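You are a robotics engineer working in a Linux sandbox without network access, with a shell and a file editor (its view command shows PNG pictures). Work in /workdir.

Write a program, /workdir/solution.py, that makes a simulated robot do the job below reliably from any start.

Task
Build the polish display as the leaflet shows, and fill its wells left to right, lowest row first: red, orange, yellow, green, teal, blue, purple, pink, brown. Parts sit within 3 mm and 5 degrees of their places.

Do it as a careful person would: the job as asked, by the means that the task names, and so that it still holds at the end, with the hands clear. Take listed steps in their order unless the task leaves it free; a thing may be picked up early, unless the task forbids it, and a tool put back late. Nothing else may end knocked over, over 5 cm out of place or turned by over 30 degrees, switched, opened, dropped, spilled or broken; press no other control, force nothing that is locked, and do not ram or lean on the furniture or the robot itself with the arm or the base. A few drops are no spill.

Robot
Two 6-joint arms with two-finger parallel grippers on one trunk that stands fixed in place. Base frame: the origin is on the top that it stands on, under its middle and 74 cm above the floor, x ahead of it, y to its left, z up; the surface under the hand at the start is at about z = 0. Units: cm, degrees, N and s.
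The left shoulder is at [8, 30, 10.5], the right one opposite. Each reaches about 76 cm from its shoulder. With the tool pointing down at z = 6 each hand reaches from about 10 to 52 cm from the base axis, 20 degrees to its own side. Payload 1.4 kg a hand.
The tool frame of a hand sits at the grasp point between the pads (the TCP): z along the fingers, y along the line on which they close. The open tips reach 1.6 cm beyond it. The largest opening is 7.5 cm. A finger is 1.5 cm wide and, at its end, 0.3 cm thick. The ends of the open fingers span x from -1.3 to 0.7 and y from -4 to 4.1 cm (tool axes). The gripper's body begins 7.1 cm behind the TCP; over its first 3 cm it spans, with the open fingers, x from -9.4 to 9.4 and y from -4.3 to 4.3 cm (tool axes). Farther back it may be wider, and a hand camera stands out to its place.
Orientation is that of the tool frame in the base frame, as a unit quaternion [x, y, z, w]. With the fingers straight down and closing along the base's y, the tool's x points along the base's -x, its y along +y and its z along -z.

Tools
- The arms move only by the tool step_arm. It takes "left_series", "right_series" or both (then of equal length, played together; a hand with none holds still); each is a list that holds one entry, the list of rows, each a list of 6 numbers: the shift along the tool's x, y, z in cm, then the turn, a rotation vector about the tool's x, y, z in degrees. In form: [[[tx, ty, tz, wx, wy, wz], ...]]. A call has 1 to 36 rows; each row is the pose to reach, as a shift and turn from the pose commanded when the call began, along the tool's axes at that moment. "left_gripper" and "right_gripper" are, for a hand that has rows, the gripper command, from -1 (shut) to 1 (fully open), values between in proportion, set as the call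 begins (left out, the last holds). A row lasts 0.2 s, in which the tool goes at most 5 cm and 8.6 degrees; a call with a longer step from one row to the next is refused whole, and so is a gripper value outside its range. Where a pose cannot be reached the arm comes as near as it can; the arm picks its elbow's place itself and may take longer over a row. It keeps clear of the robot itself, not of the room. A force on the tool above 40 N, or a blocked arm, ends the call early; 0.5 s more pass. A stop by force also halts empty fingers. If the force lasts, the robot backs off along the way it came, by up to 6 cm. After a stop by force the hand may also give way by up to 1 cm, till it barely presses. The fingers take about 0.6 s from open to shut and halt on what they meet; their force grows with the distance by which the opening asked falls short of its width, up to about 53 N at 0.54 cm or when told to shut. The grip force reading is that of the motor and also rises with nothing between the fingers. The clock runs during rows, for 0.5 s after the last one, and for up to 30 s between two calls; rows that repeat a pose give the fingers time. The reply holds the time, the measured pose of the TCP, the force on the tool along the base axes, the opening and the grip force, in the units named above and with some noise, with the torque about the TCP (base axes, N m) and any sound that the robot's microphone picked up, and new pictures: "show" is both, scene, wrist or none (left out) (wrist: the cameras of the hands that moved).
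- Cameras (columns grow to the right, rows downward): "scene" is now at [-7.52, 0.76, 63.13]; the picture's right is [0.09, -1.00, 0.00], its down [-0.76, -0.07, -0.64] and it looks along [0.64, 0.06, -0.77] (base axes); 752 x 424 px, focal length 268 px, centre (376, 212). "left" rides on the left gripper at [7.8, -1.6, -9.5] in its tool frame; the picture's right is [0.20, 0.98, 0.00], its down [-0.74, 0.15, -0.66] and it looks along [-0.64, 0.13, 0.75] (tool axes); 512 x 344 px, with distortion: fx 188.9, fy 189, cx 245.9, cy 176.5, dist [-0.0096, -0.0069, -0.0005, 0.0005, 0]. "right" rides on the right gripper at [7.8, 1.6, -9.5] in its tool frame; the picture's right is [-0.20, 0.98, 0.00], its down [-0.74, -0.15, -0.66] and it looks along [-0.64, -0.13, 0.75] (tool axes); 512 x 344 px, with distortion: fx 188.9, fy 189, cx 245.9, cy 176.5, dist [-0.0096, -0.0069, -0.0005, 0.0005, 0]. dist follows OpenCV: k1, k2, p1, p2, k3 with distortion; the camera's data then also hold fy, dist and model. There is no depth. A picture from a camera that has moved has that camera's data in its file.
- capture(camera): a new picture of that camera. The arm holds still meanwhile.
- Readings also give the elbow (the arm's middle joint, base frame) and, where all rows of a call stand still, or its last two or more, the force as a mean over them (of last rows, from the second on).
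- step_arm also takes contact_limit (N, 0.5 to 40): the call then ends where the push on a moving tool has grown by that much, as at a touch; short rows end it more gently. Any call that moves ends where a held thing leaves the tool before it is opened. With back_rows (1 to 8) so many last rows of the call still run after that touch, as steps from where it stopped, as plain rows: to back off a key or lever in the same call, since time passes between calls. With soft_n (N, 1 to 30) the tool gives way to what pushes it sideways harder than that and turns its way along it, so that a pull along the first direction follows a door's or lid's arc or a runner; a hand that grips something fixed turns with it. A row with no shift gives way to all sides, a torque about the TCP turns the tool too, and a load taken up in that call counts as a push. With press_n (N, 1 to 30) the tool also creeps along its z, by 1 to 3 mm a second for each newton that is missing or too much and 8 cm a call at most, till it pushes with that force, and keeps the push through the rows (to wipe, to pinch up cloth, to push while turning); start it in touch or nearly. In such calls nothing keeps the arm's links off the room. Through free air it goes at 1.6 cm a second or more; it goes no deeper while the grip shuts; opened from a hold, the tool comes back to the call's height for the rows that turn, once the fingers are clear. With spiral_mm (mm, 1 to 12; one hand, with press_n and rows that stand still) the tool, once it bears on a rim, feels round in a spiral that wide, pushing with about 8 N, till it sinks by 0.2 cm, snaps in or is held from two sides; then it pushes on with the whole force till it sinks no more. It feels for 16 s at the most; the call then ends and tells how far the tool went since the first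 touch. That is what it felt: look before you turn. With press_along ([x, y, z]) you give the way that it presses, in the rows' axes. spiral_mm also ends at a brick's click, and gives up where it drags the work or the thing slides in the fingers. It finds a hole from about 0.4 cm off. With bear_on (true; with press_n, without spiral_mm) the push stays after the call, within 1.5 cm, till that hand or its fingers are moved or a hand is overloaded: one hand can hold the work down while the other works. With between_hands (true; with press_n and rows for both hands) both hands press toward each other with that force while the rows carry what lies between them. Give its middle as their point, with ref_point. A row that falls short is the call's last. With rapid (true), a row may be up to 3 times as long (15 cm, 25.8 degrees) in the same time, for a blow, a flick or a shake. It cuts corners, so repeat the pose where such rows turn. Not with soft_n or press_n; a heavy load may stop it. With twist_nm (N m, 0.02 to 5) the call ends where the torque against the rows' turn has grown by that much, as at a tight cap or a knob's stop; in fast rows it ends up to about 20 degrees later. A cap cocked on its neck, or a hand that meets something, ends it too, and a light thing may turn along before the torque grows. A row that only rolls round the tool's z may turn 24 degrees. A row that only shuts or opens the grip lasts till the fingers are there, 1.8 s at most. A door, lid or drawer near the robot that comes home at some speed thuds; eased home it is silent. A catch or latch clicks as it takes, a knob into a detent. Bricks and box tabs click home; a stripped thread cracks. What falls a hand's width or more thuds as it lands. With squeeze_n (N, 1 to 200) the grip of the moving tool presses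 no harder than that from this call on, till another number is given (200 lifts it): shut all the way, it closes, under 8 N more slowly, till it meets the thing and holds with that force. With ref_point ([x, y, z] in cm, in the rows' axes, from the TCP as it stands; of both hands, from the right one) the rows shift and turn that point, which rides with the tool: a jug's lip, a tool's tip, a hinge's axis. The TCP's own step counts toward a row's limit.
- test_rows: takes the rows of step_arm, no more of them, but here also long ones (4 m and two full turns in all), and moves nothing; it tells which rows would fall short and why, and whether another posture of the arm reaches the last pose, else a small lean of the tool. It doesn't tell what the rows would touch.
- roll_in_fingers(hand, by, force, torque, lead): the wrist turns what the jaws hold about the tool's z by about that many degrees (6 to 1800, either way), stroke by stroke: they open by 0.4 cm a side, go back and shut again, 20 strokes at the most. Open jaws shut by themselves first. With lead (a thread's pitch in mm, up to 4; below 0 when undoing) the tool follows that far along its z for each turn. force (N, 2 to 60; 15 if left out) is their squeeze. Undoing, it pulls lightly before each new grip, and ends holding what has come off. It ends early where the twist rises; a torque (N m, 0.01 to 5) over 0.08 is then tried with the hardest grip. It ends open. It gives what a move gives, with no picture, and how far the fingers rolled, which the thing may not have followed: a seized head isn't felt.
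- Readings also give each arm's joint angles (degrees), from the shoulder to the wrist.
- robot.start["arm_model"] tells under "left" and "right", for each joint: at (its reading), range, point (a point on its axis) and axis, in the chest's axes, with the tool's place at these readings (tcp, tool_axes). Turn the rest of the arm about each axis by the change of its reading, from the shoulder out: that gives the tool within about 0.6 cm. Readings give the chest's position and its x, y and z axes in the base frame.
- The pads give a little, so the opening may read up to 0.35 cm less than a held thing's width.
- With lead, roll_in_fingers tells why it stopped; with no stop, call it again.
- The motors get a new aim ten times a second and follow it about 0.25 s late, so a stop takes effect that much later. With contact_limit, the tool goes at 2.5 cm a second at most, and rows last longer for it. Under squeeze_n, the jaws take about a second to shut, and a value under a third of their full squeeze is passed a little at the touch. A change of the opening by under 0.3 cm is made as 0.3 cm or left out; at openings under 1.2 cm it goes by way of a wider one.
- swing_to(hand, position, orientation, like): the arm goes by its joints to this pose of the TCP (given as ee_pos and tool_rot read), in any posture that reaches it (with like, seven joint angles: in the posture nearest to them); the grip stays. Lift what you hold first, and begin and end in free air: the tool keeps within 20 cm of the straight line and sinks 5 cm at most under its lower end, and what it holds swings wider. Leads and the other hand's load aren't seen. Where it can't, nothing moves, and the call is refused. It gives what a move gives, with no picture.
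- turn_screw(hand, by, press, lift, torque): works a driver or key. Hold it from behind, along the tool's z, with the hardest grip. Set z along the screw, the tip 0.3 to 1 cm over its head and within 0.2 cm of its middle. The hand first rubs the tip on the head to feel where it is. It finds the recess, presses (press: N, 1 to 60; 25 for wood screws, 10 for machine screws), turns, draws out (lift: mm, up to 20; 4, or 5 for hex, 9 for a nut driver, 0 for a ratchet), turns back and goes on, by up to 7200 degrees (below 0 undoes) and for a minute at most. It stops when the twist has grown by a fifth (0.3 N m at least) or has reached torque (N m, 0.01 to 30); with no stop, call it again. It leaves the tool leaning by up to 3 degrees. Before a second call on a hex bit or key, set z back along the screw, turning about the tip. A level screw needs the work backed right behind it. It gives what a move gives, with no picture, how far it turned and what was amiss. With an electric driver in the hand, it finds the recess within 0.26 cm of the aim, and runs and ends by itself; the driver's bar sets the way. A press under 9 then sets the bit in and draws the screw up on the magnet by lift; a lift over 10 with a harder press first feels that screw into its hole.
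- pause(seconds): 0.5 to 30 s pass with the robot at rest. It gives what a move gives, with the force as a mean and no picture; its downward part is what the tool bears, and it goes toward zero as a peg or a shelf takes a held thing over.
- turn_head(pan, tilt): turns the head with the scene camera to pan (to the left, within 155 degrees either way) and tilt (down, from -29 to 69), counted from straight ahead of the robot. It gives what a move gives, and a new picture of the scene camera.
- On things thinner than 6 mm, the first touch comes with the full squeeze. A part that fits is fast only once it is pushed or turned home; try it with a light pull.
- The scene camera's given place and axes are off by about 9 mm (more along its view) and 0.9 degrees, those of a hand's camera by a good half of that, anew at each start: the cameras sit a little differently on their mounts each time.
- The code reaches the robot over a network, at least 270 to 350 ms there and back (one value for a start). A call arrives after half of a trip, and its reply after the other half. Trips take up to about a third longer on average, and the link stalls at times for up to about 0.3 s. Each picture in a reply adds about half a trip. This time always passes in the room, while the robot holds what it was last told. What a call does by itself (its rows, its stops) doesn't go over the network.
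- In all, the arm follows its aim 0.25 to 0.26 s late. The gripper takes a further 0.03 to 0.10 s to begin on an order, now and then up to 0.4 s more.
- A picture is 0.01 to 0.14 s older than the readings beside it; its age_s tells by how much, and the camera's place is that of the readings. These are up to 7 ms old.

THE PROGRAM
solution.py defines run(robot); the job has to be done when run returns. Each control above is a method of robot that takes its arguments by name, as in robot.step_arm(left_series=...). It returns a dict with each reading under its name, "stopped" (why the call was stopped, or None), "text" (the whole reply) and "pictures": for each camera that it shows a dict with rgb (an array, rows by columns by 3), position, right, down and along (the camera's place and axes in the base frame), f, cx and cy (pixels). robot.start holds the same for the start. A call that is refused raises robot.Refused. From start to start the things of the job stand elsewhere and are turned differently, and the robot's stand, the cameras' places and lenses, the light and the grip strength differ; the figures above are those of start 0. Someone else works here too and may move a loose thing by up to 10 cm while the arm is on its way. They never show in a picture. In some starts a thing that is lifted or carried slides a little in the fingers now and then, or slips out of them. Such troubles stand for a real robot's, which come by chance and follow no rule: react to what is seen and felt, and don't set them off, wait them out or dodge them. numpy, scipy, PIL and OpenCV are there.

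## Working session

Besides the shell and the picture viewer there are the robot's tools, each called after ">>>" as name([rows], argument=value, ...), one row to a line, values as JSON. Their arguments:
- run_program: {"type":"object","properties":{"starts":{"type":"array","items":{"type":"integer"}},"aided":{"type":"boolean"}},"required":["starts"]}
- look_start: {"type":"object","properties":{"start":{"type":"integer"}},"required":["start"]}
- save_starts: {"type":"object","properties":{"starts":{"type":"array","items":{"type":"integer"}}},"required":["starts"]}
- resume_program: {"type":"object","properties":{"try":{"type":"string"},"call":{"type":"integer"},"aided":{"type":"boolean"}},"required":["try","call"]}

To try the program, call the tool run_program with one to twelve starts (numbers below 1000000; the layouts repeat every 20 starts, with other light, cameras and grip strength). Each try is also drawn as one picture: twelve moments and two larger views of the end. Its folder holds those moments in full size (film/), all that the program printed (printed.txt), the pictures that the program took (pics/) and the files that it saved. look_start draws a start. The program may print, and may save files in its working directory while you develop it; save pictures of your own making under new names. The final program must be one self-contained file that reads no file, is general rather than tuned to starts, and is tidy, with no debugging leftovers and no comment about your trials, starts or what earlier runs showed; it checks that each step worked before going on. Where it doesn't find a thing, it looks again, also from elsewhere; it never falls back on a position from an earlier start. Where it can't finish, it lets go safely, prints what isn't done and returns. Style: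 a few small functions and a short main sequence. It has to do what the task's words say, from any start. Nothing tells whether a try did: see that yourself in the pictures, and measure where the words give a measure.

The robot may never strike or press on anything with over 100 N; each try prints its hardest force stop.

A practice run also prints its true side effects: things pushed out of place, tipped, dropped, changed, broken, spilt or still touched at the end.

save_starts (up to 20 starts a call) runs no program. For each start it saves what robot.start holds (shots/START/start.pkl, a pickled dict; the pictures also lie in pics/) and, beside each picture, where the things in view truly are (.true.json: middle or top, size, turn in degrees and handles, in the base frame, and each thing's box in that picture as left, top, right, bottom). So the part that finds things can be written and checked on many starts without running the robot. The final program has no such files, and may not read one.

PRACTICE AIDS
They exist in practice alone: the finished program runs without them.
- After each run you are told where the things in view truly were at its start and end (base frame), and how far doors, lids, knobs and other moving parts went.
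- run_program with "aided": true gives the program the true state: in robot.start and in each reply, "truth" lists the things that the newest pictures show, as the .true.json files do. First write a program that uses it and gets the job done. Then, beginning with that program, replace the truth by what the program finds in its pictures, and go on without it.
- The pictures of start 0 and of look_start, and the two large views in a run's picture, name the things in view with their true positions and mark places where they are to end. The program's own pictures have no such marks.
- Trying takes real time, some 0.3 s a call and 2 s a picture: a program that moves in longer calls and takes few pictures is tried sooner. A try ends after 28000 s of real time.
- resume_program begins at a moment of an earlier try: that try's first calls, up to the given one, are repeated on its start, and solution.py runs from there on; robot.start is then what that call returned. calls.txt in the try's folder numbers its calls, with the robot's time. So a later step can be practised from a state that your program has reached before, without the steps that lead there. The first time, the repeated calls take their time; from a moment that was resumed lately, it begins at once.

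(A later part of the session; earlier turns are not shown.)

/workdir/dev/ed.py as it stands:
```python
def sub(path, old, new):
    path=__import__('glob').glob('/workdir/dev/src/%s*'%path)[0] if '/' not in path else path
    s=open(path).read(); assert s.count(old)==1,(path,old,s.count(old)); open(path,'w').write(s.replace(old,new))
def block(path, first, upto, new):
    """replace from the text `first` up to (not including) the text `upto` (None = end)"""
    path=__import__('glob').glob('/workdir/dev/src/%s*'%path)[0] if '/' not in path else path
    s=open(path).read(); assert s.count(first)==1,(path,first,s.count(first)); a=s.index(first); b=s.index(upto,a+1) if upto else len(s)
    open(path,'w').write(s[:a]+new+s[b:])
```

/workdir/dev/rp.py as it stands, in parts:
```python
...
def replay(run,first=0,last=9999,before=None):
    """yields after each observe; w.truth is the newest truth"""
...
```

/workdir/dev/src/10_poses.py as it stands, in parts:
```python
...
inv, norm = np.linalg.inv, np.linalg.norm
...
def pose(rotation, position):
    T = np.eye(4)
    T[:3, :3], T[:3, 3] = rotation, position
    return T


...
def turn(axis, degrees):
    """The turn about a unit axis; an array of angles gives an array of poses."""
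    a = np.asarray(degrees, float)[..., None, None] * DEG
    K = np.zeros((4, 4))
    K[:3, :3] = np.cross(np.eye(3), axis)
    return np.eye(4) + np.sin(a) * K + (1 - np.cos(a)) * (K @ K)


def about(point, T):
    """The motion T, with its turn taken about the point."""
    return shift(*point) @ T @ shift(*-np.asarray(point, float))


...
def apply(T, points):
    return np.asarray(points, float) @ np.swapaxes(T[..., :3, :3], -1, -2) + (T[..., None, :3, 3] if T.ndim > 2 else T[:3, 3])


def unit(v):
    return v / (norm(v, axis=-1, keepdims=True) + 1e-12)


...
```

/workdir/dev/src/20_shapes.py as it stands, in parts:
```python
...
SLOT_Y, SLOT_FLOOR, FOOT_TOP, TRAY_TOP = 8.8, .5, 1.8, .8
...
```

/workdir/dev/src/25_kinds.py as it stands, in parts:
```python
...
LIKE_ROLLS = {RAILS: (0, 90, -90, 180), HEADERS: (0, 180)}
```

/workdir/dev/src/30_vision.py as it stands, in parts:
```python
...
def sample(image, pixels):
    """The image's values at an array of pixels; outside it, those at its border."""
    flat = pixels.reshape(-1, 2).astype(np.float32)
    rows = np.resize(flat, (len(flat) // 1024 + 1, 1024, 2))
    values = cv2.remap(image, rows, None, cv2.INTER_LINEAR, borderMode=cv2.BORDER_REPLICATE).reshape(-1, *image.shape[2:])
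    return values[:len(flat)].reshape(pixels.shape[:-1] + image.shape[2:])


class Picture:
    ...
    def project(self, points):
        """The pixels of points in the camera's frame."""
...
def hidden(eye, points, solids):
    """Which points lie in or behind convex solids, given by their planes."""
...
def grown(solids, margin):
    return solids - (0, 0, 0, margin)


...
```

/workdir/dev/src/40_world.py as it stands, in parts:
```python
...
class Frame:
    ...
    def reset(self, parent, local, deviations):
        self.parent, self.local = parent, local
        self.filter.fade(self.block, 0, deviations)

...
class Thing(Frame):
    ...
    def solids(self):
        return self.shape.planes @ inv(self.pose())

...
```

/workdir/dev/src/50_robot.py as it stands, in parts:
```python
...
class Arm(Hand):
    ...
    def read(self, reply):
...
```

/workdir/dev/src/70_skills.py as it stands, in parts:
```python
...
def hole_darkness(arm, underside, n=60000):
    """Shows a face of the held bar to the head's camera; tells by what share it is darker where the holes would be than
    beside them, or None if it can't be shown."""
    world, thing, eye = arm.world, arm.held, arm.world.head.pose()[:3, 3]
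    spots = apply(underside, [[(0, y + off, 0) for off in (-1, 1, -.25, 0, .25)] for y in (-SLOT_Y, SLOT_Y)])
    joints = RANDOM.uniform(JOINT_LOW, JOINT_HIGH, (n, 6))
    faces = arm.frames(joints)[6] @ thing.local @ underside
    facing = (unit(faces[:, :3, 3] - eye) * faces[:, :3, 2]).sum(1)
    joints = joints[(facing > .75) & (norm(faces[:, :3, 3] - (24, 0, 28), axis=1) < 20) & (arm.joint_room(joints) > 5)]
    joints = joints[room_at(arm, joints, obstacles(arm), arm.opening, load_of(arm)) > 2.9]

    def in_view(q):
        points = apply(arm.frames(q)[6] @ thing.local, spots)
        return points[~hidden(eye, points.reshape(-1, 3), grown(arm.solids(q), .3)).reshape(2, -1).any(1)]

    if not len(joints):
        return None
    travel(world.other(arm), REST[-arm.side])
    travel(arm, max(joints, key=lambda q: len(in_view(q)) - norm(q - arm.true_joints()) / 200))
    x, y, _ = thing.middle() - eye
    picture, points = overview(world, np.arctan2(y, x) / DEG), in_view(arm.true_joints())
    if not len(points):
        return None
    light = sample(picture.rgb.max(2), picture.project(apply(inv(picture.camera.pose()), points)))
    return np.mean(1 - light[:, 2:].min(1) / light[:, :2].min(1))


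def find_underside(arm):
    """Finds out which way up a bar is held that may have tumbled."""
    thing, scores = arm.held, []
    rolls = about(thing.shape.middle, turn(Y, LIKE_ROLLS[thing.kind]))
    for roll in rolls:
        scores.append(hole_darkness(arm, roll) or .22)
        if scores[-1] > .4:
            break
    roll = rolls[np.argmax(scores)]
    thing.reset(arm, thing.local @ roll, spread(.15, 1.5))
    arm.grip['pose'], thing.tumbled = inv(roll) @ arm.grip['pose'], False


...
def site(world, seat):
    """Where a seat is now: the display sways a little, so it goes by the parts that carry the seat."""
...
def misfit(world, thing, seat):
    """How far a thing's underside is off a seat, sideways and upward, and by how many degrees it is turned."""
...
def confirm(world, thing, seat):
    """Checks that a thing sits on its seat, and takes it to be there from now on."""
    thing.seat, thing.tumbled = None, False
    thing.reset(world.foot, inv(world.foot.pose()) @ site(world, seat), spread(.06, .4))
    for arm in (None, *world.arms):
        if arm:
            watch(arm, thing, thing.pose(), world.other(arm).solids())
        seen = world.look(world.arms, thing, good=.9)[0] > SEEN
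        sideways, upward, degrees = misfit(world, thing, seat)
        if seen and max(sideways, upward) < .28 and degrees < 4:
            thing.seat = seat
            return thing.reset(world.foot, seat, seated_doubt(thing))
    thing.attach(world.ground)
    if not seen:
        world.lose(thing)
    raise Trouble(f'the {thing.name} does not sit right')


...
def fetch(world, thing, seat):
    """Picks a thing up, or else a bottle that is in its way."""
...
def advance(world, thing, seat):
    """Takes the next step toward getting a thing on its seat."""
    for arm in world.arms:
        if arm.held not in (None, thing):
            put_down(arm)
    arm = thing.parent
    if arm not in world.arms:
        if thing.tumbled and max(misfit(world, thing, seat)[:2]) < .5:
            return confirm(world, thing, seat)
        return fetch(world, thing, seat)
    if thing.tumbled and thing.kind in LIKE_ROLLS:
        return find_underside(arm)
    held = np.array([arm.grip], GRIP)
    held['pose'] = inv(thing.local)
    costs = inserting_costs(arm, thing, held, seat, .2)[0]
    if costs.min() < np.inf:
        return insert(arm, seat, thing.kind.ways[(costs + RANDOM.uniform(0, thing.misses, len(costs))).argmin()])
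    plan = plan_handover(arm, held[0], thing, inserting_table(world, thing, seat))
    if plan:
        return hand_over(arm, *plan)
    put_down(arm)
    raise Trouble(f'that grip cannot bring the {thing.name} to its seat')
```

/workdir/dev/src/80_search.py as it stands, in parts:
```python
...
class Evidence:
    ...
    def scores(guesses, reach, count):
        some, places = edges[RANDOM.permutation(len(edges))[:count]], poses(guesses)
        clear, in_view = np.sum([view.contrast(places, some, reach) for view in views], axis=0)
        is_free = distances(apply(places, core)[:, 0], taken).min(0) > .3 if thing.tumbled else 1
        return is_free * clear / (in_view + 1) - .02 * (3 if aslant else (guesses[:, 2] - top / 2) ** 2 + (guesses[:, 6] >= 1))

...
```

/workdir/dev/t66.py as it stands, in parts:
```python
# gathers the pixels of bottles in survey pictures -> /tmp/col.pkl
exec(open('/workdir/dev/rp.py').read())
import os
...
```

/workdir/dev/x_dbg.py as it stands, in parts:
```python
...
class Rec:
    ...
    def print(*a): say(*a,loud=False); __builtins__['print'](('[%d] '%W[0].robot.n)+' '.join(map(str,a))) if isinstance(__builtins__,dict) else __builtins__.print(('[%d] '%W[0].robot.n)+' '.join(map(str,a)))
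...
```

```bash
cd /workdir && python3 - <<'E'
exec(open('dev/ed.py').read())
sub('70',"spots = apply(underside, [[(0, y + off, 0) for off in (-1, 1, -.25, 0, .25)] for y in (-SLOT_Y, SLOT_Y)])","spots = apply(underside, [[(0, y + off, 0) for off in np.arange(-2, 2.1, .2)] for y in (-SLOT_Y, SLOT_Y)])")
sub('70',"return np.mean(1 - light[:, 2:].min(1) / light[:, :2].min(1))","return 1 - (light[:, 4:-4] / np.minimum(light[:, :-8], light[:, 8:])).min(1).mean()")
sub('70',"""        if thing.tumbled and max(misfit(world, thing, seat)[:2]) < .5:
            return confirm(world, thing, seat)
        return fetch(world, thing, seat)
""","""        fell_home = thing.hint is not None and norm(thing.hint - apply(site(world, seat), thing.shape.middle)) < 1.2
        thing.hint = None
        return confirm(world, thing, seat) if fell_home else fetch(world, thing, seat)
""")
sub('70',"    thing.seat, thing.tumbled = None, False\n    thing.reset(world.foot, inv(","    thing.reset(world.foot, inv(")
E
cat > dev/t70.py <<'E'
exec(open('/workdir/dev/rp.py').read())
for run,calls in (('043_start30',(621,)),('043_start26',(211,214,218,221,538,543)),('043_start35',(211,214,218,221,538,543,637,640)),('043_start37',(211,214,218,221,538,543,637,640))):
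  for c in calls:
    if not any('[%d]   -> hole_darkness'%c in l and 'None' not in l for l in open('/workdir/runs/%s/log.txt'%run)): continue
    for w,n,t,r in replay(run,c,c):
        if n!=c: continue
        arm=[a for a in w.arms if a.held][0]; thing=arm.held; p=w.pictures[w.head]; eye=w.head.pose()[:3,3]; out=[]
        for roll in about(thing.shape.middle,turn(Y,LIKE_ROLLS[thing.kind])):
            F=thing.pose()@roll
            if unit(F[:3,3]-eye)@F[:3,2]<.7: continue
            P=apply(F,[[(0,y+off,0) for off in np.arange(-2,2.1,.2)] for y in (-SLOT_Y,SLOT_Y)]); light=sample(p.rgb.max(2),p.project(apply(inv(p.camera.pose()),P)))
            print(run,c,thing.name,'hidden',hidden(eye,P.reshape(-1,3),grown(arm.solids(),.3)).reshape(2,-1).any(1),(1-(light[:,4:-4]/np.minimum(light[:,:-8],light[:,8:])).min(1)).round(2))
E
python3 dev/t70.py; grep -h "no grip fits" runs/043*/log.txt /dev/null | sort | uniq -c; grep -l "no grip fits" runs/043*/log.txt; grep "FAILED" runs/043*/log.txt; cat /tmp/mc.txt
```

```text
043_start30 621 header hidden [False  True] [0.58 0.37]
043_start26 543 header hidden [ True  True] [ 0.17 -0.03]
043_start35 214 rail hidden [False  True] [0.06 0.07]
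043_start35 218 rail hidden [False  True] [0.   0.09]
043_start35 221 rail hidden [False  True] [0.71 0.59]
043_start35 637 header hidden [False False] [0. 0.]
043_start35 640 header hidden [False False] [0.82 0.74]
      1 [200] FAILED rail no grip fits the rail
      6 [200] Trying again: no grip fits the rail.
      1 [213] FAILED rail no grip fits the rail
      5 [213] Trying again: no grip fits the rail.
      1 [233] FAILED rail no grip fits the rail
      6 [233] Trying again: no grip fits the rail.
      1 [292] FAILED yellow bottle no grip fits the yellow bottle
      6 [292] Trying again: no grip fits the yellow bottle.
      1 [377] FAILED teal bottle no grip fits the teal bottle
      6 [377] Trying again: no grip fits the teal bottle.
      1 [509] FAILED brown bottle no grip fits the brown bottle
      7 [509] Trying again: no grip fits the brown bottle.
      1 [565] FAILED brown bottle no grip fits the brown bottle
      6 [565] Trying again: no grip fits the brown bottle.
      1 [587] FAILED header no grip fits the header
      6 [587] Trying again: no grip fits the header.
      1 [602] FAILED brown bottle no grip fits the brown bottle
      5 [602] Trying again: no grip fits the brown bottle.
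runs/043_start26/log.txt
runs/043_start30/log.txt
runs/043_start35/log.txt
runs/043_start37/log.txt
runs/043_start26/log.txt:[200] FAILED rail no grip fits the rail
runs/043_start26/log.txt:[292] FAILED yellow bottle no grip fits the yellow bottle
runs/043_start26/log.txt:[377] FAILED teal bottle no grip fits the teal bottle
runs/043_start26/log.txt:[509] FAILED brown bottle no grip fits the brown bottle
runs/043_start30/log.txt:[233] FAILED rail no grip fits the rail
runs/043_start30/log.txt:[565] FAILED brown bottle no grip fits the brown bottle
runs/043_start30/log.txt:[736] FAILED header the header did not go in
runs/043_start35/log.txt:[602] FAILED brown bottle no grip fits the brown bottle
runs/043_start37/log.txt:[213] FAILED rail no grip fits the rail
runs/043_start37/log.txt:[587] FAILED header no grip fits the header
0 18 
1 22 
```

```bash
cd /workdir && python3 - <<'E'
exec(open('dev/ed.py').read())
sub('70',"scores.append(hole_darkness(arm, roll) or .22)","darkness = hole_darkness(arm, roll)\n        scores.append(.3 if darkness is None else darkness)")
E
timeout 550 python3 dev/t61.py 043_start26:200:rail 043_start26:377:teal 043_start30:565:brown 043_start35:602:brown 043_start37:587:header | cut -c1-210 | awk '/^     /{c++; if(c<=2)print; next}{c=0;print}'; cat /tmp/mc.txt
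```

```text
043_start26:200:rail
rail [19.4 10.5  1.1] in foot [-11.4   0.7   1. ] up [-0.    0.01  1.  ] low 0.1 None [ 3.42 -2.44  2.09]
  left pickable 0 direct 0 reach 128 room 0
     1.6/0@(-0.0,6.5,2.2) jr 17 room -0.17 k0 [-68.  16.   6. -22.  -0. -23.] [(-0.17, 'f+', 'foot1'), (0.43, 'f+', 'side panel3'), (0.65, 'f-', 'table')]
     1.6/15@(0.0,6.2,2.2) jr 32 room -0.26 k0 [-64.   3.  21. -37.  -7. -26.] [(-0.26, 'f+', 'foot1'), (0.5, 'f-', 'table'), (0.52, 'f+', 'table')]
  right pickable 0 direct 0 reach 59 room 0
     1.6/0@(-0.0,6.5,2.2) jr 9 room -0.17 k0 [ 72.  32. -17. -15.  -0.  17.] [(-6.47, 'fore', 'other'), (-2.17, 'wrist', 'other'), (-2.1, 'j5', 'other')]
     1.6/15@(-0.0,6.8,2.2) jr 31 room -0.25 k0 [ 70.  18.   2. -34.   5.  19.] [(-4.0, 'j5', 'other'), (-3.55, 'fore', 'other'), (-2.39, 'wrist', 'other')]
  plan 0.7 None 0s
  plan 0.4 ('left', '1.6/0@(-0.0,0.0,2.2)') 0s
043_start26:377:teal
teal bottle [32.1 11.8 11.5] in foot [ 1.2  1.7 11.5] up [0.39 0.67 0.63] low 8.1 None [ 1.11  2.72 51.07]
  left pickable 0 direct 0 reach 162 room 0
     2.6/120@(1.0,0.0,1.8) jr 2 room -0.31 k0 [ -69.  -10.   66. -139.   75.   49.] [(-0.31, 'f+', 'shelf4'), (-0.3, 'f+', 'green bottle11'), (-0.26, 'f+', 'red bottle8')]
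     2.6/75@(1.5,0.0,2.8) jr 10 room -0.32 k0 [ -59.  -36.   57.  -74.   25. -109.] [(-0.32, 'f-', 'green bottle11'), (-0.29, 'f-', 'red bottle8'), (-0.05, 'f-', 'shelf4')]
  right pickable 0 direct 0 reach 114 room 0
     c1.4/90@(0.5,0.5,4.9) jr 37 room -0.37 k0 [ 65.  27. -27. -36. -21.  -9.] [(-0.37, 'f-', 'shelf6'), (-0.01, 'f+', 'green bottle11'), (0.37, 'f+', 'teal bottle12')]
     c1.4/75@(0.5,0.5,5.1) jr -2 room -0.42 k0 [ 64.  46. -65.  -2. -18. -13.] [(-1.63, 'j5', 'other'), (-0.42, 'f-', 'shelf6'), (-0.15, 'f+', 'green bottle11')]
  plan 0.7 None 2s
  plan 0.4 None 2s
043_start30:565:brown
brown bottle [49.9 24.3  1.3] in foot [12.2 -0.3  1.4] up [-1.  0. -0.] low -0.0 None [11.39 -8.92 91.35]
  left pickable 0 direct 0 reach 189 room 0
     c1.4/135@(-0.2,0.1,4.7) jr 6 room -0.73 k8 [ 13.  48. -47.   7. -49. -69.] [(-0.73, 'palm', 'side panel2'), (0.37, 'f-', 'side panel2'), (1.22, 'palm', 'shelf6')]
     c1.4/135@(-0.5,0.2,4.4) jr 9 room -0.78 k6 [ 10.  46. -41.  -0. -49. -66.] [(-0.78, 'palm', 'side panel2'), (0.55, 'f-', 'side panel2'), (1.12, 'palm', 'shelf6')]
  right pickable 0 direct 0 reach 151 room 0
     c1.4/60@(-0.2,-0.1,5.0) jr -18 room -1.51 k0 [  41.   81.  -90.  -20.   24. -104.] [(-1.51, 'cam', 'shelf6'), (-1.37, 'f-', 'table'), (-1.1, 'cam', 'side panel3')]
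     2.6/45@(-1.1,0.0,2.6) jr -18 room -1.75 k0 [  40.   83.  -90.   -5.   44. -107.] [(-1.75, 'palm', 'table'), (-1.44, 'cam', 'shelf6'), (-1.13, 'f-', 'table')]
  plan 0.7 None 1s
  plan 0.4 None 1s
043_start35:602:brown
brown bottle [48.5  0.6  1.3] in foot [13.9 -3.2  1.4] up [-1.  0.  0.] low 0.0 None [13.05 -8.94 97.01]
  left pickable 0 direct 0 reach 133 room 0
     c1.4/105@(-0.7,-0.3,4.7) jr 29 room -0.90 k0 [-25.  46. -31. -32. -21.  74.] [(-0.9, 'fore', 'side panel3'), (-0.55, 'cam', 'shelf6'), (-0.3, 'f+', 'table')]
     c1.4/105@(-0.2,-0.1,4.8) jr 30 room -1.02 k0 [-25.  46. -31. -32. -21.  74.] [(-1.02, 'fore', 'side panel3'), (-1.0, 'cam', 'shelf6'), (-0.74, 'f+', 'table')]
  right pickable 0 direct 0 reach 131 room 0
     c1.4/45@(-0.4,0.4,5.4) jr 33 room -0.68 k0 [ 19.  42. -13. -66.  51.  -9.] [(-0.68, 'f-', 'table'), (-0.58, 'palm', 'leaflet0'), (-0.28, 'palm', 'side panel2')]
     c1.4/45@(-0.5,0.2,5.4) jr 53 room -0.75 k1 [ 24.  33.  -6. -65.  32.   2.] [(-0.75, 'palm', 'side panel2'), (-0.52, 'palm', 'shelf6'), (-0.32, 'f+', 'side panel2')]
  plan 0.7 None 1s
  plan 0.4 None 1s
043_start37:587:header
header [50.5 15.9  1.3] in foot [12.2 -0.9  1.4] up [-0.77  0.03 -0.63] low -0.7 None [ 21.68 -15.92 178.69]
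  left pickable 0 direct 0 reach 201 room 0
     1.6/135@(-0.0,8.4,0.9) jr 14 room -1.36 k1 [  6.  16.  32. -95. -46. -94.] [(-1.36, 'palm', 'purple bottle14'), (-1.12, 'palm', 'shelf4'), (-1.04, 'palm', 'shelf6')]
     1.6/135@(-0.0,7.9,1.4) jr 16 room -1.62 k0 [  4.  19.  31. -99. -44. -92.] [(-1.62, 'wrist', 'shelf4'), (-1.31, 'wrist', 'shelf6'), (-1.2, 'palm', 'purple bottle14')]
  right pickable 0 direct 0 reach 156 room 0
     1.6/135@(0.0,-8.4,0.9) jr 46 room -1.15 k2 [  39.   34.    9. -107.   15.   66.] [(-1.15, 'palm', 'shelf4'), (-1.07, 'palm', 'shelf6'), (-0.66, 'f+', 'foot1')]
     1.6/135@(0.0,-7.9,1.4) jr 48 room -1.18 k3 [  39.   34.   10. -107.   15.   66.] [(-1.18, 'palm', 'shelf4'), (-1.13, 'palm', 'shelf6'), (-0.71, 'f-', 'shelf6')]
  plan 0.7 None 0s
  plan 0.4 None 0s
0 18 
1 22 
2 18 tight shelf(44,20); blocker red boL-112(58,-45)
3 18 
missing brown bottle
4 18 
```

```bash
cd /workdir; cat /tmp/mc.txt | tail -30; ps aux | grep t69 | head; cat dev/all.sh; cat dev/build.sh; wc -l dev/src/*
```

```text
0 18 
1 22 
2 18 tight shelf(44,20); blocker red boL-112(58,-45)
3 18 
missing brown bottle
4 18 
agent    18720  0.0  0.0   4320  2628 ?        S    07:33   0:00 grep t69
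#!/bin/bash
export OMP_NUM_THREADS=1 OPENBLAS_NUM_THREADS=1; cd /workdir
(timeout 560 python3 dev/fake.py 0 2 4 6 8 10 12 14 16 18 > /tmp/f0.txt 2>&1 &  timeout 560 python3 dev/fake.py 1 3 5 7 9 11 13 15 17 19 > /tmp/f1.txt 2>&1; wait)
cat /tmp/f0.txt /tmp/f1.txt | uniq -c | sed 's/@-\?0//g; s/^ *1 //; s/Trying again: //' | cut -c1-330
#!/bin/bash
# build.sh [extra files] -> solution.py
cd /workdir; cat dev/src/*.py "$@" > solution.py; python3 -c "import ast;ast.parse(open('solution.py').read())"
  124 dev/src/10_poses.py
  153 dev/src/20_shapes.py
  109 dev/src/25_kinds.py
  207 dev/src/30_vision.py
  204 dev/src/40_world.py
  236 dev/src/50_robot.py
  162 dev/src/60_plan.py
  144 dev/src/65_grips.py
  270 dev/src/70_skills.py
  198 dev/src/80_search.py
   62 dev/src/90_main.py
 1869 total
```

```bash
cd /workdir; cat dev/src/10_poses.py dev/src/25_kinds.py dev/src/90_main.py
```

```text
"""Builds the polish display and fills its wells.

Every part is followed in the pictures by its edges, in one Kalman filter that also learns where the
arms and cameras truly are. Grips, views and paths are planned against that model of the table.
Lengths are in cm. A part's frame lies at the middle of its underside, with x to the back, y to the
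left and z up as it sits in the finished display.
"""
import itertools
from functools import lru_cache

import cv2
import numpy as np
from scipy.spatial import ConvexHull
from scipy.spatial.transform import Rotation

inv, norm = np.linalg.inv, np.linalg.norm
X, Y, Z = np.eye(3)
DEG = np.pi / 180
RANDOM = np.random.default_rng(0)


# ---------------------------------------------------------------- poses

def pose(rotation, position):
    T = np.eye(4)
    T[:3, :3], T[:3, 3] = rotation, position
    return T


def shift(x=0., y=0., z=0.):
    """The pose of a shift; arrays give an array of poses."""
    T = np.zeros(np.broadcast(x, y, z).shape + (4, 4)) + np.eye(4)
    T[..., 0, 3], T[..., 1, 3], T[..., 2, 3] = x, y, z
    return T


def turn(axis, degrees):
    """The turn about a unit axis; an array of angles gives an array of poses."""
    a = np.asarray(degrees, float)[..., None, None] * DEG
    K = np.zeros((4, 4))
    K[:3, :3] = np.cross(np.eye(3), axis)
    return np.eye(4) + np.sin(a) * K + (1 - np.cos(a)) * (K @ K)


def about(point, T):
    """The motion T, with its turn taken about the point."""
    return shift(*point) @ T @ shift(*-np.asarray(point, float))


def to_pose(step):
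    """The pose of a step: a shift and a rotation vector in radians."""
    return pose(cv2.Rodrigues(np.array(step[3:], float))[0], step[:3])


def to_step(T):
    return np.r_[T[:3, 3], Rotation.from_matrix(T[:3, :3]).as_rotvec()]


def adjoint(T):
    R = T[:3, :3]
    return np.block([[R, np.cross(T[:3, 3], R.T).T], [np.zeros((3, 3)), R]])


def apply(T, points):
    return np.asarray(points, float) @ np.swapaxes(T[..., :3, :3], -1, -2) + (T[..., None, :3, 3] if T.ndim > 2 else T[:3, 3])


def unit(v):
    return v / (norm(v, axis=-1, keepdims=True) + 1e-12)


def apart(A, B):
    """How far apart two poses are, in cm and in degrees."""
    step = to_step(inv(A) @ B)
    return norm(step[:3]), norm(step[3:]) / DEG


def between(A, B, cm=1., degrees=3.):
    """Poses on the straight way from A to B, without A, in steps no longer than given."""
    step = to_step(inv(A) @ B)
    n = int(max(norm(step[:3]) / cm, norm(step[3:]) / DEG / degrees)) + 1
    return [A @ to_pose(step * i / n) for i in range(1, n + 1)]


def spread(cm, degrees):
    """Six standard deviations of a pose, each given once or for x, y and z."""
    return np.r_[np.ones(3) * cm, np.ones(3) * degrees * DEG]


# ---------------------------------------------------------------- the arms' build

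DOWN = turn(Y, 180)
UPPER_ARM, FOREARM, WRIST = 26.4, 25.23, 7.39
LINKS = (shift(6, 0, 10.5), shift(x=2), shift(z=UPPER_ARM), shift(x=FOREARM), shift(z=-WRIST), shift())
AXES = (Z, Y, Y, Y, X, Z)
TOOL = DOWN @ shift(4.4, 0, 16.64)
JOINT_LOW = np.array([-130, -80, -72, -164.2, -88, -118])
JOINT_HIGH = np.array([130, 118, 71.2, 11.7, 88, 118])
SHOULDER_Y = 30.


def chain(joints, side):
    """The frames of the six links and of the tool; side is 1 for the left arm and -1 for the right."""
    frames = [shift(y=side * SHOULDER_Y)]
    for i, (link, axis) in enumerate(zip(LINKS, AXES)):
        frames.append(frames[-1] @ link @ turn(axis, joints[..., i]))
    return frames[1:] + [frames[-1] @ TOOL]


def solve_joints(tool, side):
    """The joint angles of a tool pose or an array of them; the arm is straight where it is out of reach."""
    wrist = tool @ inv(TOOL)
    x, y, z = np.moveaxis(wrist[..., :3, 3] - (6, side * SHOULDER_Y, 10.5), -1, 0)
    heading = np.arctan2(y, x)
    M = turn(Z, -heading / DEG) @ wrist
    lean = np.arctan2(M[..., 0, 2], M[..., 2, 2])
    x, z = np.hypot(x, y) - 2 + WRIST * np.sin(lean), z + WRIST * np.cos(lean)
    bend = np.arccos(np.clip((x * x + z * z - UPPER_ARM ** 2 - FOREARM ** 2) / (2 * UPPER_ARM * FOREARM), -1, 1))
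    shoulder = np.arctan2(x, z) - np.arctan2(FOREARM * np.sin(bend), UPPER_ARM + FOREARM * np.cos(bend))
    elbow = bend - np.pi / 2
    return np.stack([heading, shoulder, elbow, lean - shoulder - elbow, -np.arcsin(np.clip(M[..., 1, 2], -1, 1)),
                     np.arctan2(M[..., 1, 0], M[..., 1, 1])], -1) / DEG


# ---------------------------------------------------------------- how each kind of part is held and put in

# The tool's pose in the part, the width between the pads, the gap beside each pad on the way there, whether the pads
# lie on flat faces, and the cost of the grip for carrying the part and for putting it in.
GRIP = np.dtype([('pose', float, (4, 4)), ('width', float), ('gap', float), ('flat', bool), ('carrying', float), ('inserting', float)])
FINGER_GAP, TIGHT_GAP, RELEASE_GAP = .7, .4, .35
PAD = np.array([(x, 0, z) for z in np.arange(-1.1, 1.5, .25) for x in np.arange(z - 2.05, .6, .25)])


def hand_bodies(tool, opening, side):
    """The parts of a hand with their poses."""
    return [(FINGERS[s], tool @ shift(y=s * opening / 2)) for s in (1, -1)] + [(PALM, tool), (CAMERA_BODY[side], tool)]


def pinches(boxes, axis, width, spots, depths, flat=True):
    """Grips from all round a closing axis, with the finger tips some depth beyond a spot (x, y, z, cost of inserting)."""
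    across = pose(Rotation.align_vectors([axis], [Y])[0].as_matrix(), 0)
    rows = []
    for spot, depth, roll, angle in itertools.product(spots, depths, (0, 180), range(0, 360, 15)):
        T = shift(*spot[:3]) @ across @ turn(Y, angle) @ turn(Z, roll) @ shift(z=depth - 1.55)
        pad = apply(T, PAD)
        area = .0625 * np.any([((pad > b[:, 0]) & (pad < b[:, 1])).all(1) for b in boxes], axis=0).sum()
        if area > 1.3:
            weakness = 3 / area + (0 if flat else .5)
            rows.append((T, width, FINGER_GAP, flat, weakness + .05 * norm(spot[:2]), weakness + spot[3] + 3 * (1 + T[2, 2])))
    return np.array(rows, GRIP)


def keyed(lead, keys):
    """A way into a seat through keys: a shift, tilts about x and y at the leading point, and a turn about z."""
    x, y, z, about_x, about_y, about_z = np.transpose(keys)
    return shift(x, y, z) @ turn(Z, about_z) @ about(lead, turn(X, about_x) @ turn(Y, about_y))


def panel_ways():
    """A rear corner dips into the slot and is pushed to its side and its end; then the panel is righted."""
    return [keyed((9.2, -.4 * s, 0), [
        (-.5, .35 * s, 2.7, 7 * s, 4, 0), (-.5, .35 * s, .9, 7 * s, 4, 0), (-.5, -s, .7, 7 * s, 4, 0), (-.5, 0, .2, 0, 4, 0),
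        (.6, 0, .2, 0, 4, 0), (.5, 0, -.2, 0, -.5, 0), (0, 0, -.4, 0, 0, 0)]) for s in (1, -1)]


def plate_ways(tab, inset, tilt, end):
    """Tilted, the plate lands on the tabs' front edges and is swept sideways till they catch; it is pushed back
    against them, with a waggle that brings both ends home, and levelled."""
    return [keyed((-tab / 2, 0, 0), [
        (-inset, 0, 2.8, 0, -tilt, 0), (-inset, 0, 1.05, 0, -tilt, 0), (-inset, .6, 1, 0, -tilt, 0), (-inset, -.6, .9, 0, -tilt, 0),
        (-inset, .4, .8, 0, -tilt, 0), (-inset, 0, .8, 0, -tilt, 0), (.5, 0, .7, 0, -tilt, .7), (.5, 0, .6, 0, -tilt, -.7),
        (.4, 0, .4, 0, -2, 0), (0, 0, end, 0, -1.5, 0)])]


def header_ways():
    """The posts sway, so the ends go in one by one: the first dips over its tab and is pushed against the tab's corner;
    then the second is led round over its tab till it drops."""
    return [keyed((-.4, 9.2 * s, 0), np.array([
        (-.3, .3, 2.6, -12, -12, 0), (-.3, .45, .8, -12, -12, 0), (.5, -1.1, .6, -12, -12, 0), (.4, -.7, .4, -5, 0, 0),
        (-.2, .2, 0, -4.5, 0, -1.3), (-.25, 1.4, 0, -4.5, -3, -1.6), (-.3, 1.4, 0, -.6, -3, -2), (.3, 1.4, 0, -.6, -3, 2),
        (.2, -.6, 0, -.6, -3, 1.4), (-.2, -.6, 0, -.6, -3, -1.4), (0, .3, 0, -.6, 0, 0), (0, .2, -.3, .6, 0, 0)]) * (1, s, 1, s, 1, s))
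        for s in (1, -1)]


def bottle_ways():
    """Tilted, a corner dips into the well and is pushed into the well's corner; then the bottle is righted and
    turned to and fro till it sinks."""
    return [keyed((1.3 * a, 1.3 * b, 0), [
        (-.35 * a, -.35 * b, 2.3, -7 * b, 7 * a, 0), (-.35 * a, -.35 * b, .6, -7 * b, 7 * a, 0), (.4 * a, .6 * b, .4, -7 * b, 7 * a, 0),
        (.4 * a, .6 * b, .2, 0, 0, 0), (0, 0, 0, 0, 0, 0), (0, 0, -.1, 0, 0, 6), (0, 0, -.2, 0, 0, -6), (0, 0, -.2, 0, 0, 0)])
        for a in (1, -1) for b in (1, -1)]


class Kind:
    """A kind of part: the turns that leave it the same, the ways it can lie and how far it may slant from them, its
    grips, its ways into a seat, and the room that the hand needs there."""

    def __init__(self, shape, turns, rests, slant, grips=(), ways=(), room=.1):
        self.shape, self.slant, self.room, self.loose = shape, slant, room, bool(grips)
        self.ways = np.array([way @ turn(Z, 360 * k / turns) for way in ways for k in range(turns)])
        self.span = 360 / turns
        # The keys that the part truly reaches; at the others it is stopped short.
        self.stops = [k for k, key in enumerate(ways[0]) if k == 1 or not key[:2, 3].any()] if ways else []
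        self.rests = [shift(z=-apply(T, shape.balls[:, :3])[:, 2].min()) @ T @ shift(*-shape.middle * (1, 1, 0)) for T in rests]
        self.grips = np.concatenate(grips) if grips else None


def bar_grips(shape, depths, costs):
    """Grips across and over a bar; costs are those of inserting it from places along it."""
    (_, width), _, (_, height) = shape.bounds
    spots = [(0, y, height / 2, cost) for place, cost in costs.items() for y in {place, -place}]
    return [pinches(shape.boxes, X, 2 * width, spots, depths), pinches(shape.boxes, Z, height, spots, (.25, .55))]


UPRIGHT = np.eye(4)
ROLLED = [UPRIGHT, turn(Y, 90), turn(Y, -90), turn(Y, 180)]
LEAFLETS = Kind(LEAFLET, 1, [turn(Y, -60)], (1, 3))
FEET = Kind(FOOT, 1, [UPRIGHT], (.2, .2))
PANELS = Kind(PANEL, 1, [UPRIGHT, turn(X, 90), turn(X, -90)], (1.5, .5),
              [pinches(PANEL_BOXES, Y, .8, [(3.6, 0, 6.3, 0), (5, 0, 7.5, .5), (-4.5, 0, 1.8, np.inf), (8.4, 0, 14, np.inf)], (1.55,)),
               pinches(PANEL_BOXES, X, 1.6, [(8.4, 0, 12.8, np.inf), (8.4, 0, 14.5, np.inf)], (.25, .55))], panel_ways())
SHELVES = Kind(SHELF, 2, ROLLED, (1.2, 4), bar_grips(SHELF, (.25, .45), {0: 0, 2.6: 1, 6.5: np.inf}), plate_ways(2, .5, 8, -.2))
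RAILS = Kind(RAIL, 2, ROLLED, (1.2, 4), bar_grips(RAIL, (.25, .5), {0: 0, 2.6: 1, 6.5: np.inf}), plate_ways(.8, .3, 14, .3), -.45)
HEADERS = Kind(HEADER, 2, ROLLED, (1.2, 4), bar_grips(HEADER, (.25, 1.), {0: 0, 2.6: .5, 5: 1.5, 7.5: 3}), header_ways())
BOTTLES = Kind(BOTTLE, 4, [UPRIGHT, turn(Y, 90)], (.7, .7),
               [pinches([BOTTLE_BODY], axis, 2.6, [(0, 0, 2.4, 0), (0, 0, 1.5, .5)], (0, .4, .9)) for axis in (X, Y)]
               + [pinches([BOTTLE_CAP], axis, 1.4, [(0, 0, 4.9, 1.5)], (.8, 1.3), False) for axis in turn(Z, np.arange(0, 180, 22.5))[:, :3, 0]]
               + [pinches([box(1.4, 1.4, (0, 6.4))], Z, 6.4, [(0, 0, 3.2, np.inf)], (.5, .8))],
               bottle_ways())
# The rolls about its length that a bar's outline doesn't tell apart; only the holes in its underside do.
LIKE_ROLLS = {RAILS: (0, 90, -90, 180), HEADERS: (0, 180)}


# ---------------------------------------------------------------- the job

TRIES = 8


def list_steps(world):
    """The leaflet's steps in their order, each as the parts that can go on a seat, and that seat on the foot."""
    world.add('leaflet', LEAFLETS, 'white')
    world.foot = world.add('foot', FEET, 'white')
    panels = [world.add('side panel', PANELS, 'black') for _ in range(2)]
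    shelves = [world.add('shelf', SHELVES, 'white') for _ in range(3)]
    rail, *rows, top = (shift(x, 0, SLOT_FLOOR + height) for _, _, height, x, _, _ in STEPS)
    wells = [row @ shift(0, y, WELL_FLOOR) for row in rows for y in WELL_Y]
    return ([(panels, shift(0, y, SLOT_FLOOR)) for y in (SLOT_Y, -SLOT_Y)] + [(shelves, row) for row in rows]
            + [([world.add('rail', RAILS, 'gold')], rail)]
            + [([world.add(colour + ' bottle', BOTTLES, colour, 'gold')], well) for colour, well in zip(COLOURS, wells)]
            + [([world.add('header', HEADERS, 'rose')], top)])


def install(world, things, seat):
    """Gets one of these things on the seat, and tries again after each trouble."""
    troubles = 0
    while not any(thing.seat is seat for thing in things):
        loose = [thing for thing in things if thing.seat is None]
        thing = loose[0]
        try:
            if world.stale or not any(thing.found for thing in loose):
                search(world)
            thing = min(loose, key=lambda t: (not t.found, t.parent not in world.arms, t.middle()[1] + 10 * t.misses - 150 * t.tumbled))
            if not thing.found:
                raise Trouble(f'the {thing.name} is nowhere to be seen')
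            advance(world, thing, seat)
        except (Trouble, world.robot.Refused) as trouble:
            thing.misses, troubles = thing.misses + 1, troubles + 1
            if troubles == TRIES:
                raise Trouble(trouble)
            print(f'Trying again: {trouble}.')


def clear_hands(world):
    for arm in world.arms:
        if arm.held:
            put_down(arm)
    for arm in world.arms:
        travel(arm, REST[arm.side])


def run(robot):
    world = World(robot)
    steps = list_steps(world)
    try:
        survey(world)
        for things, seat in steps:
            install(world, things, seat)
    except (Trouble, robot.Refused) as trouble:
        print(f'Giving up: {trouble}.')
    try:
        clear_hands(world)
    except (Trouble, robot.Refused) as trouble:
        print(f'The hands are not parked: {trouble}.')
    missing = [thing.name for thing in world.things if thing.kind.loose and thing.seat is None]
    print('Not in place: ' + ', '.join(missing) + '.' if missing else 'The display is built and filled.')
```

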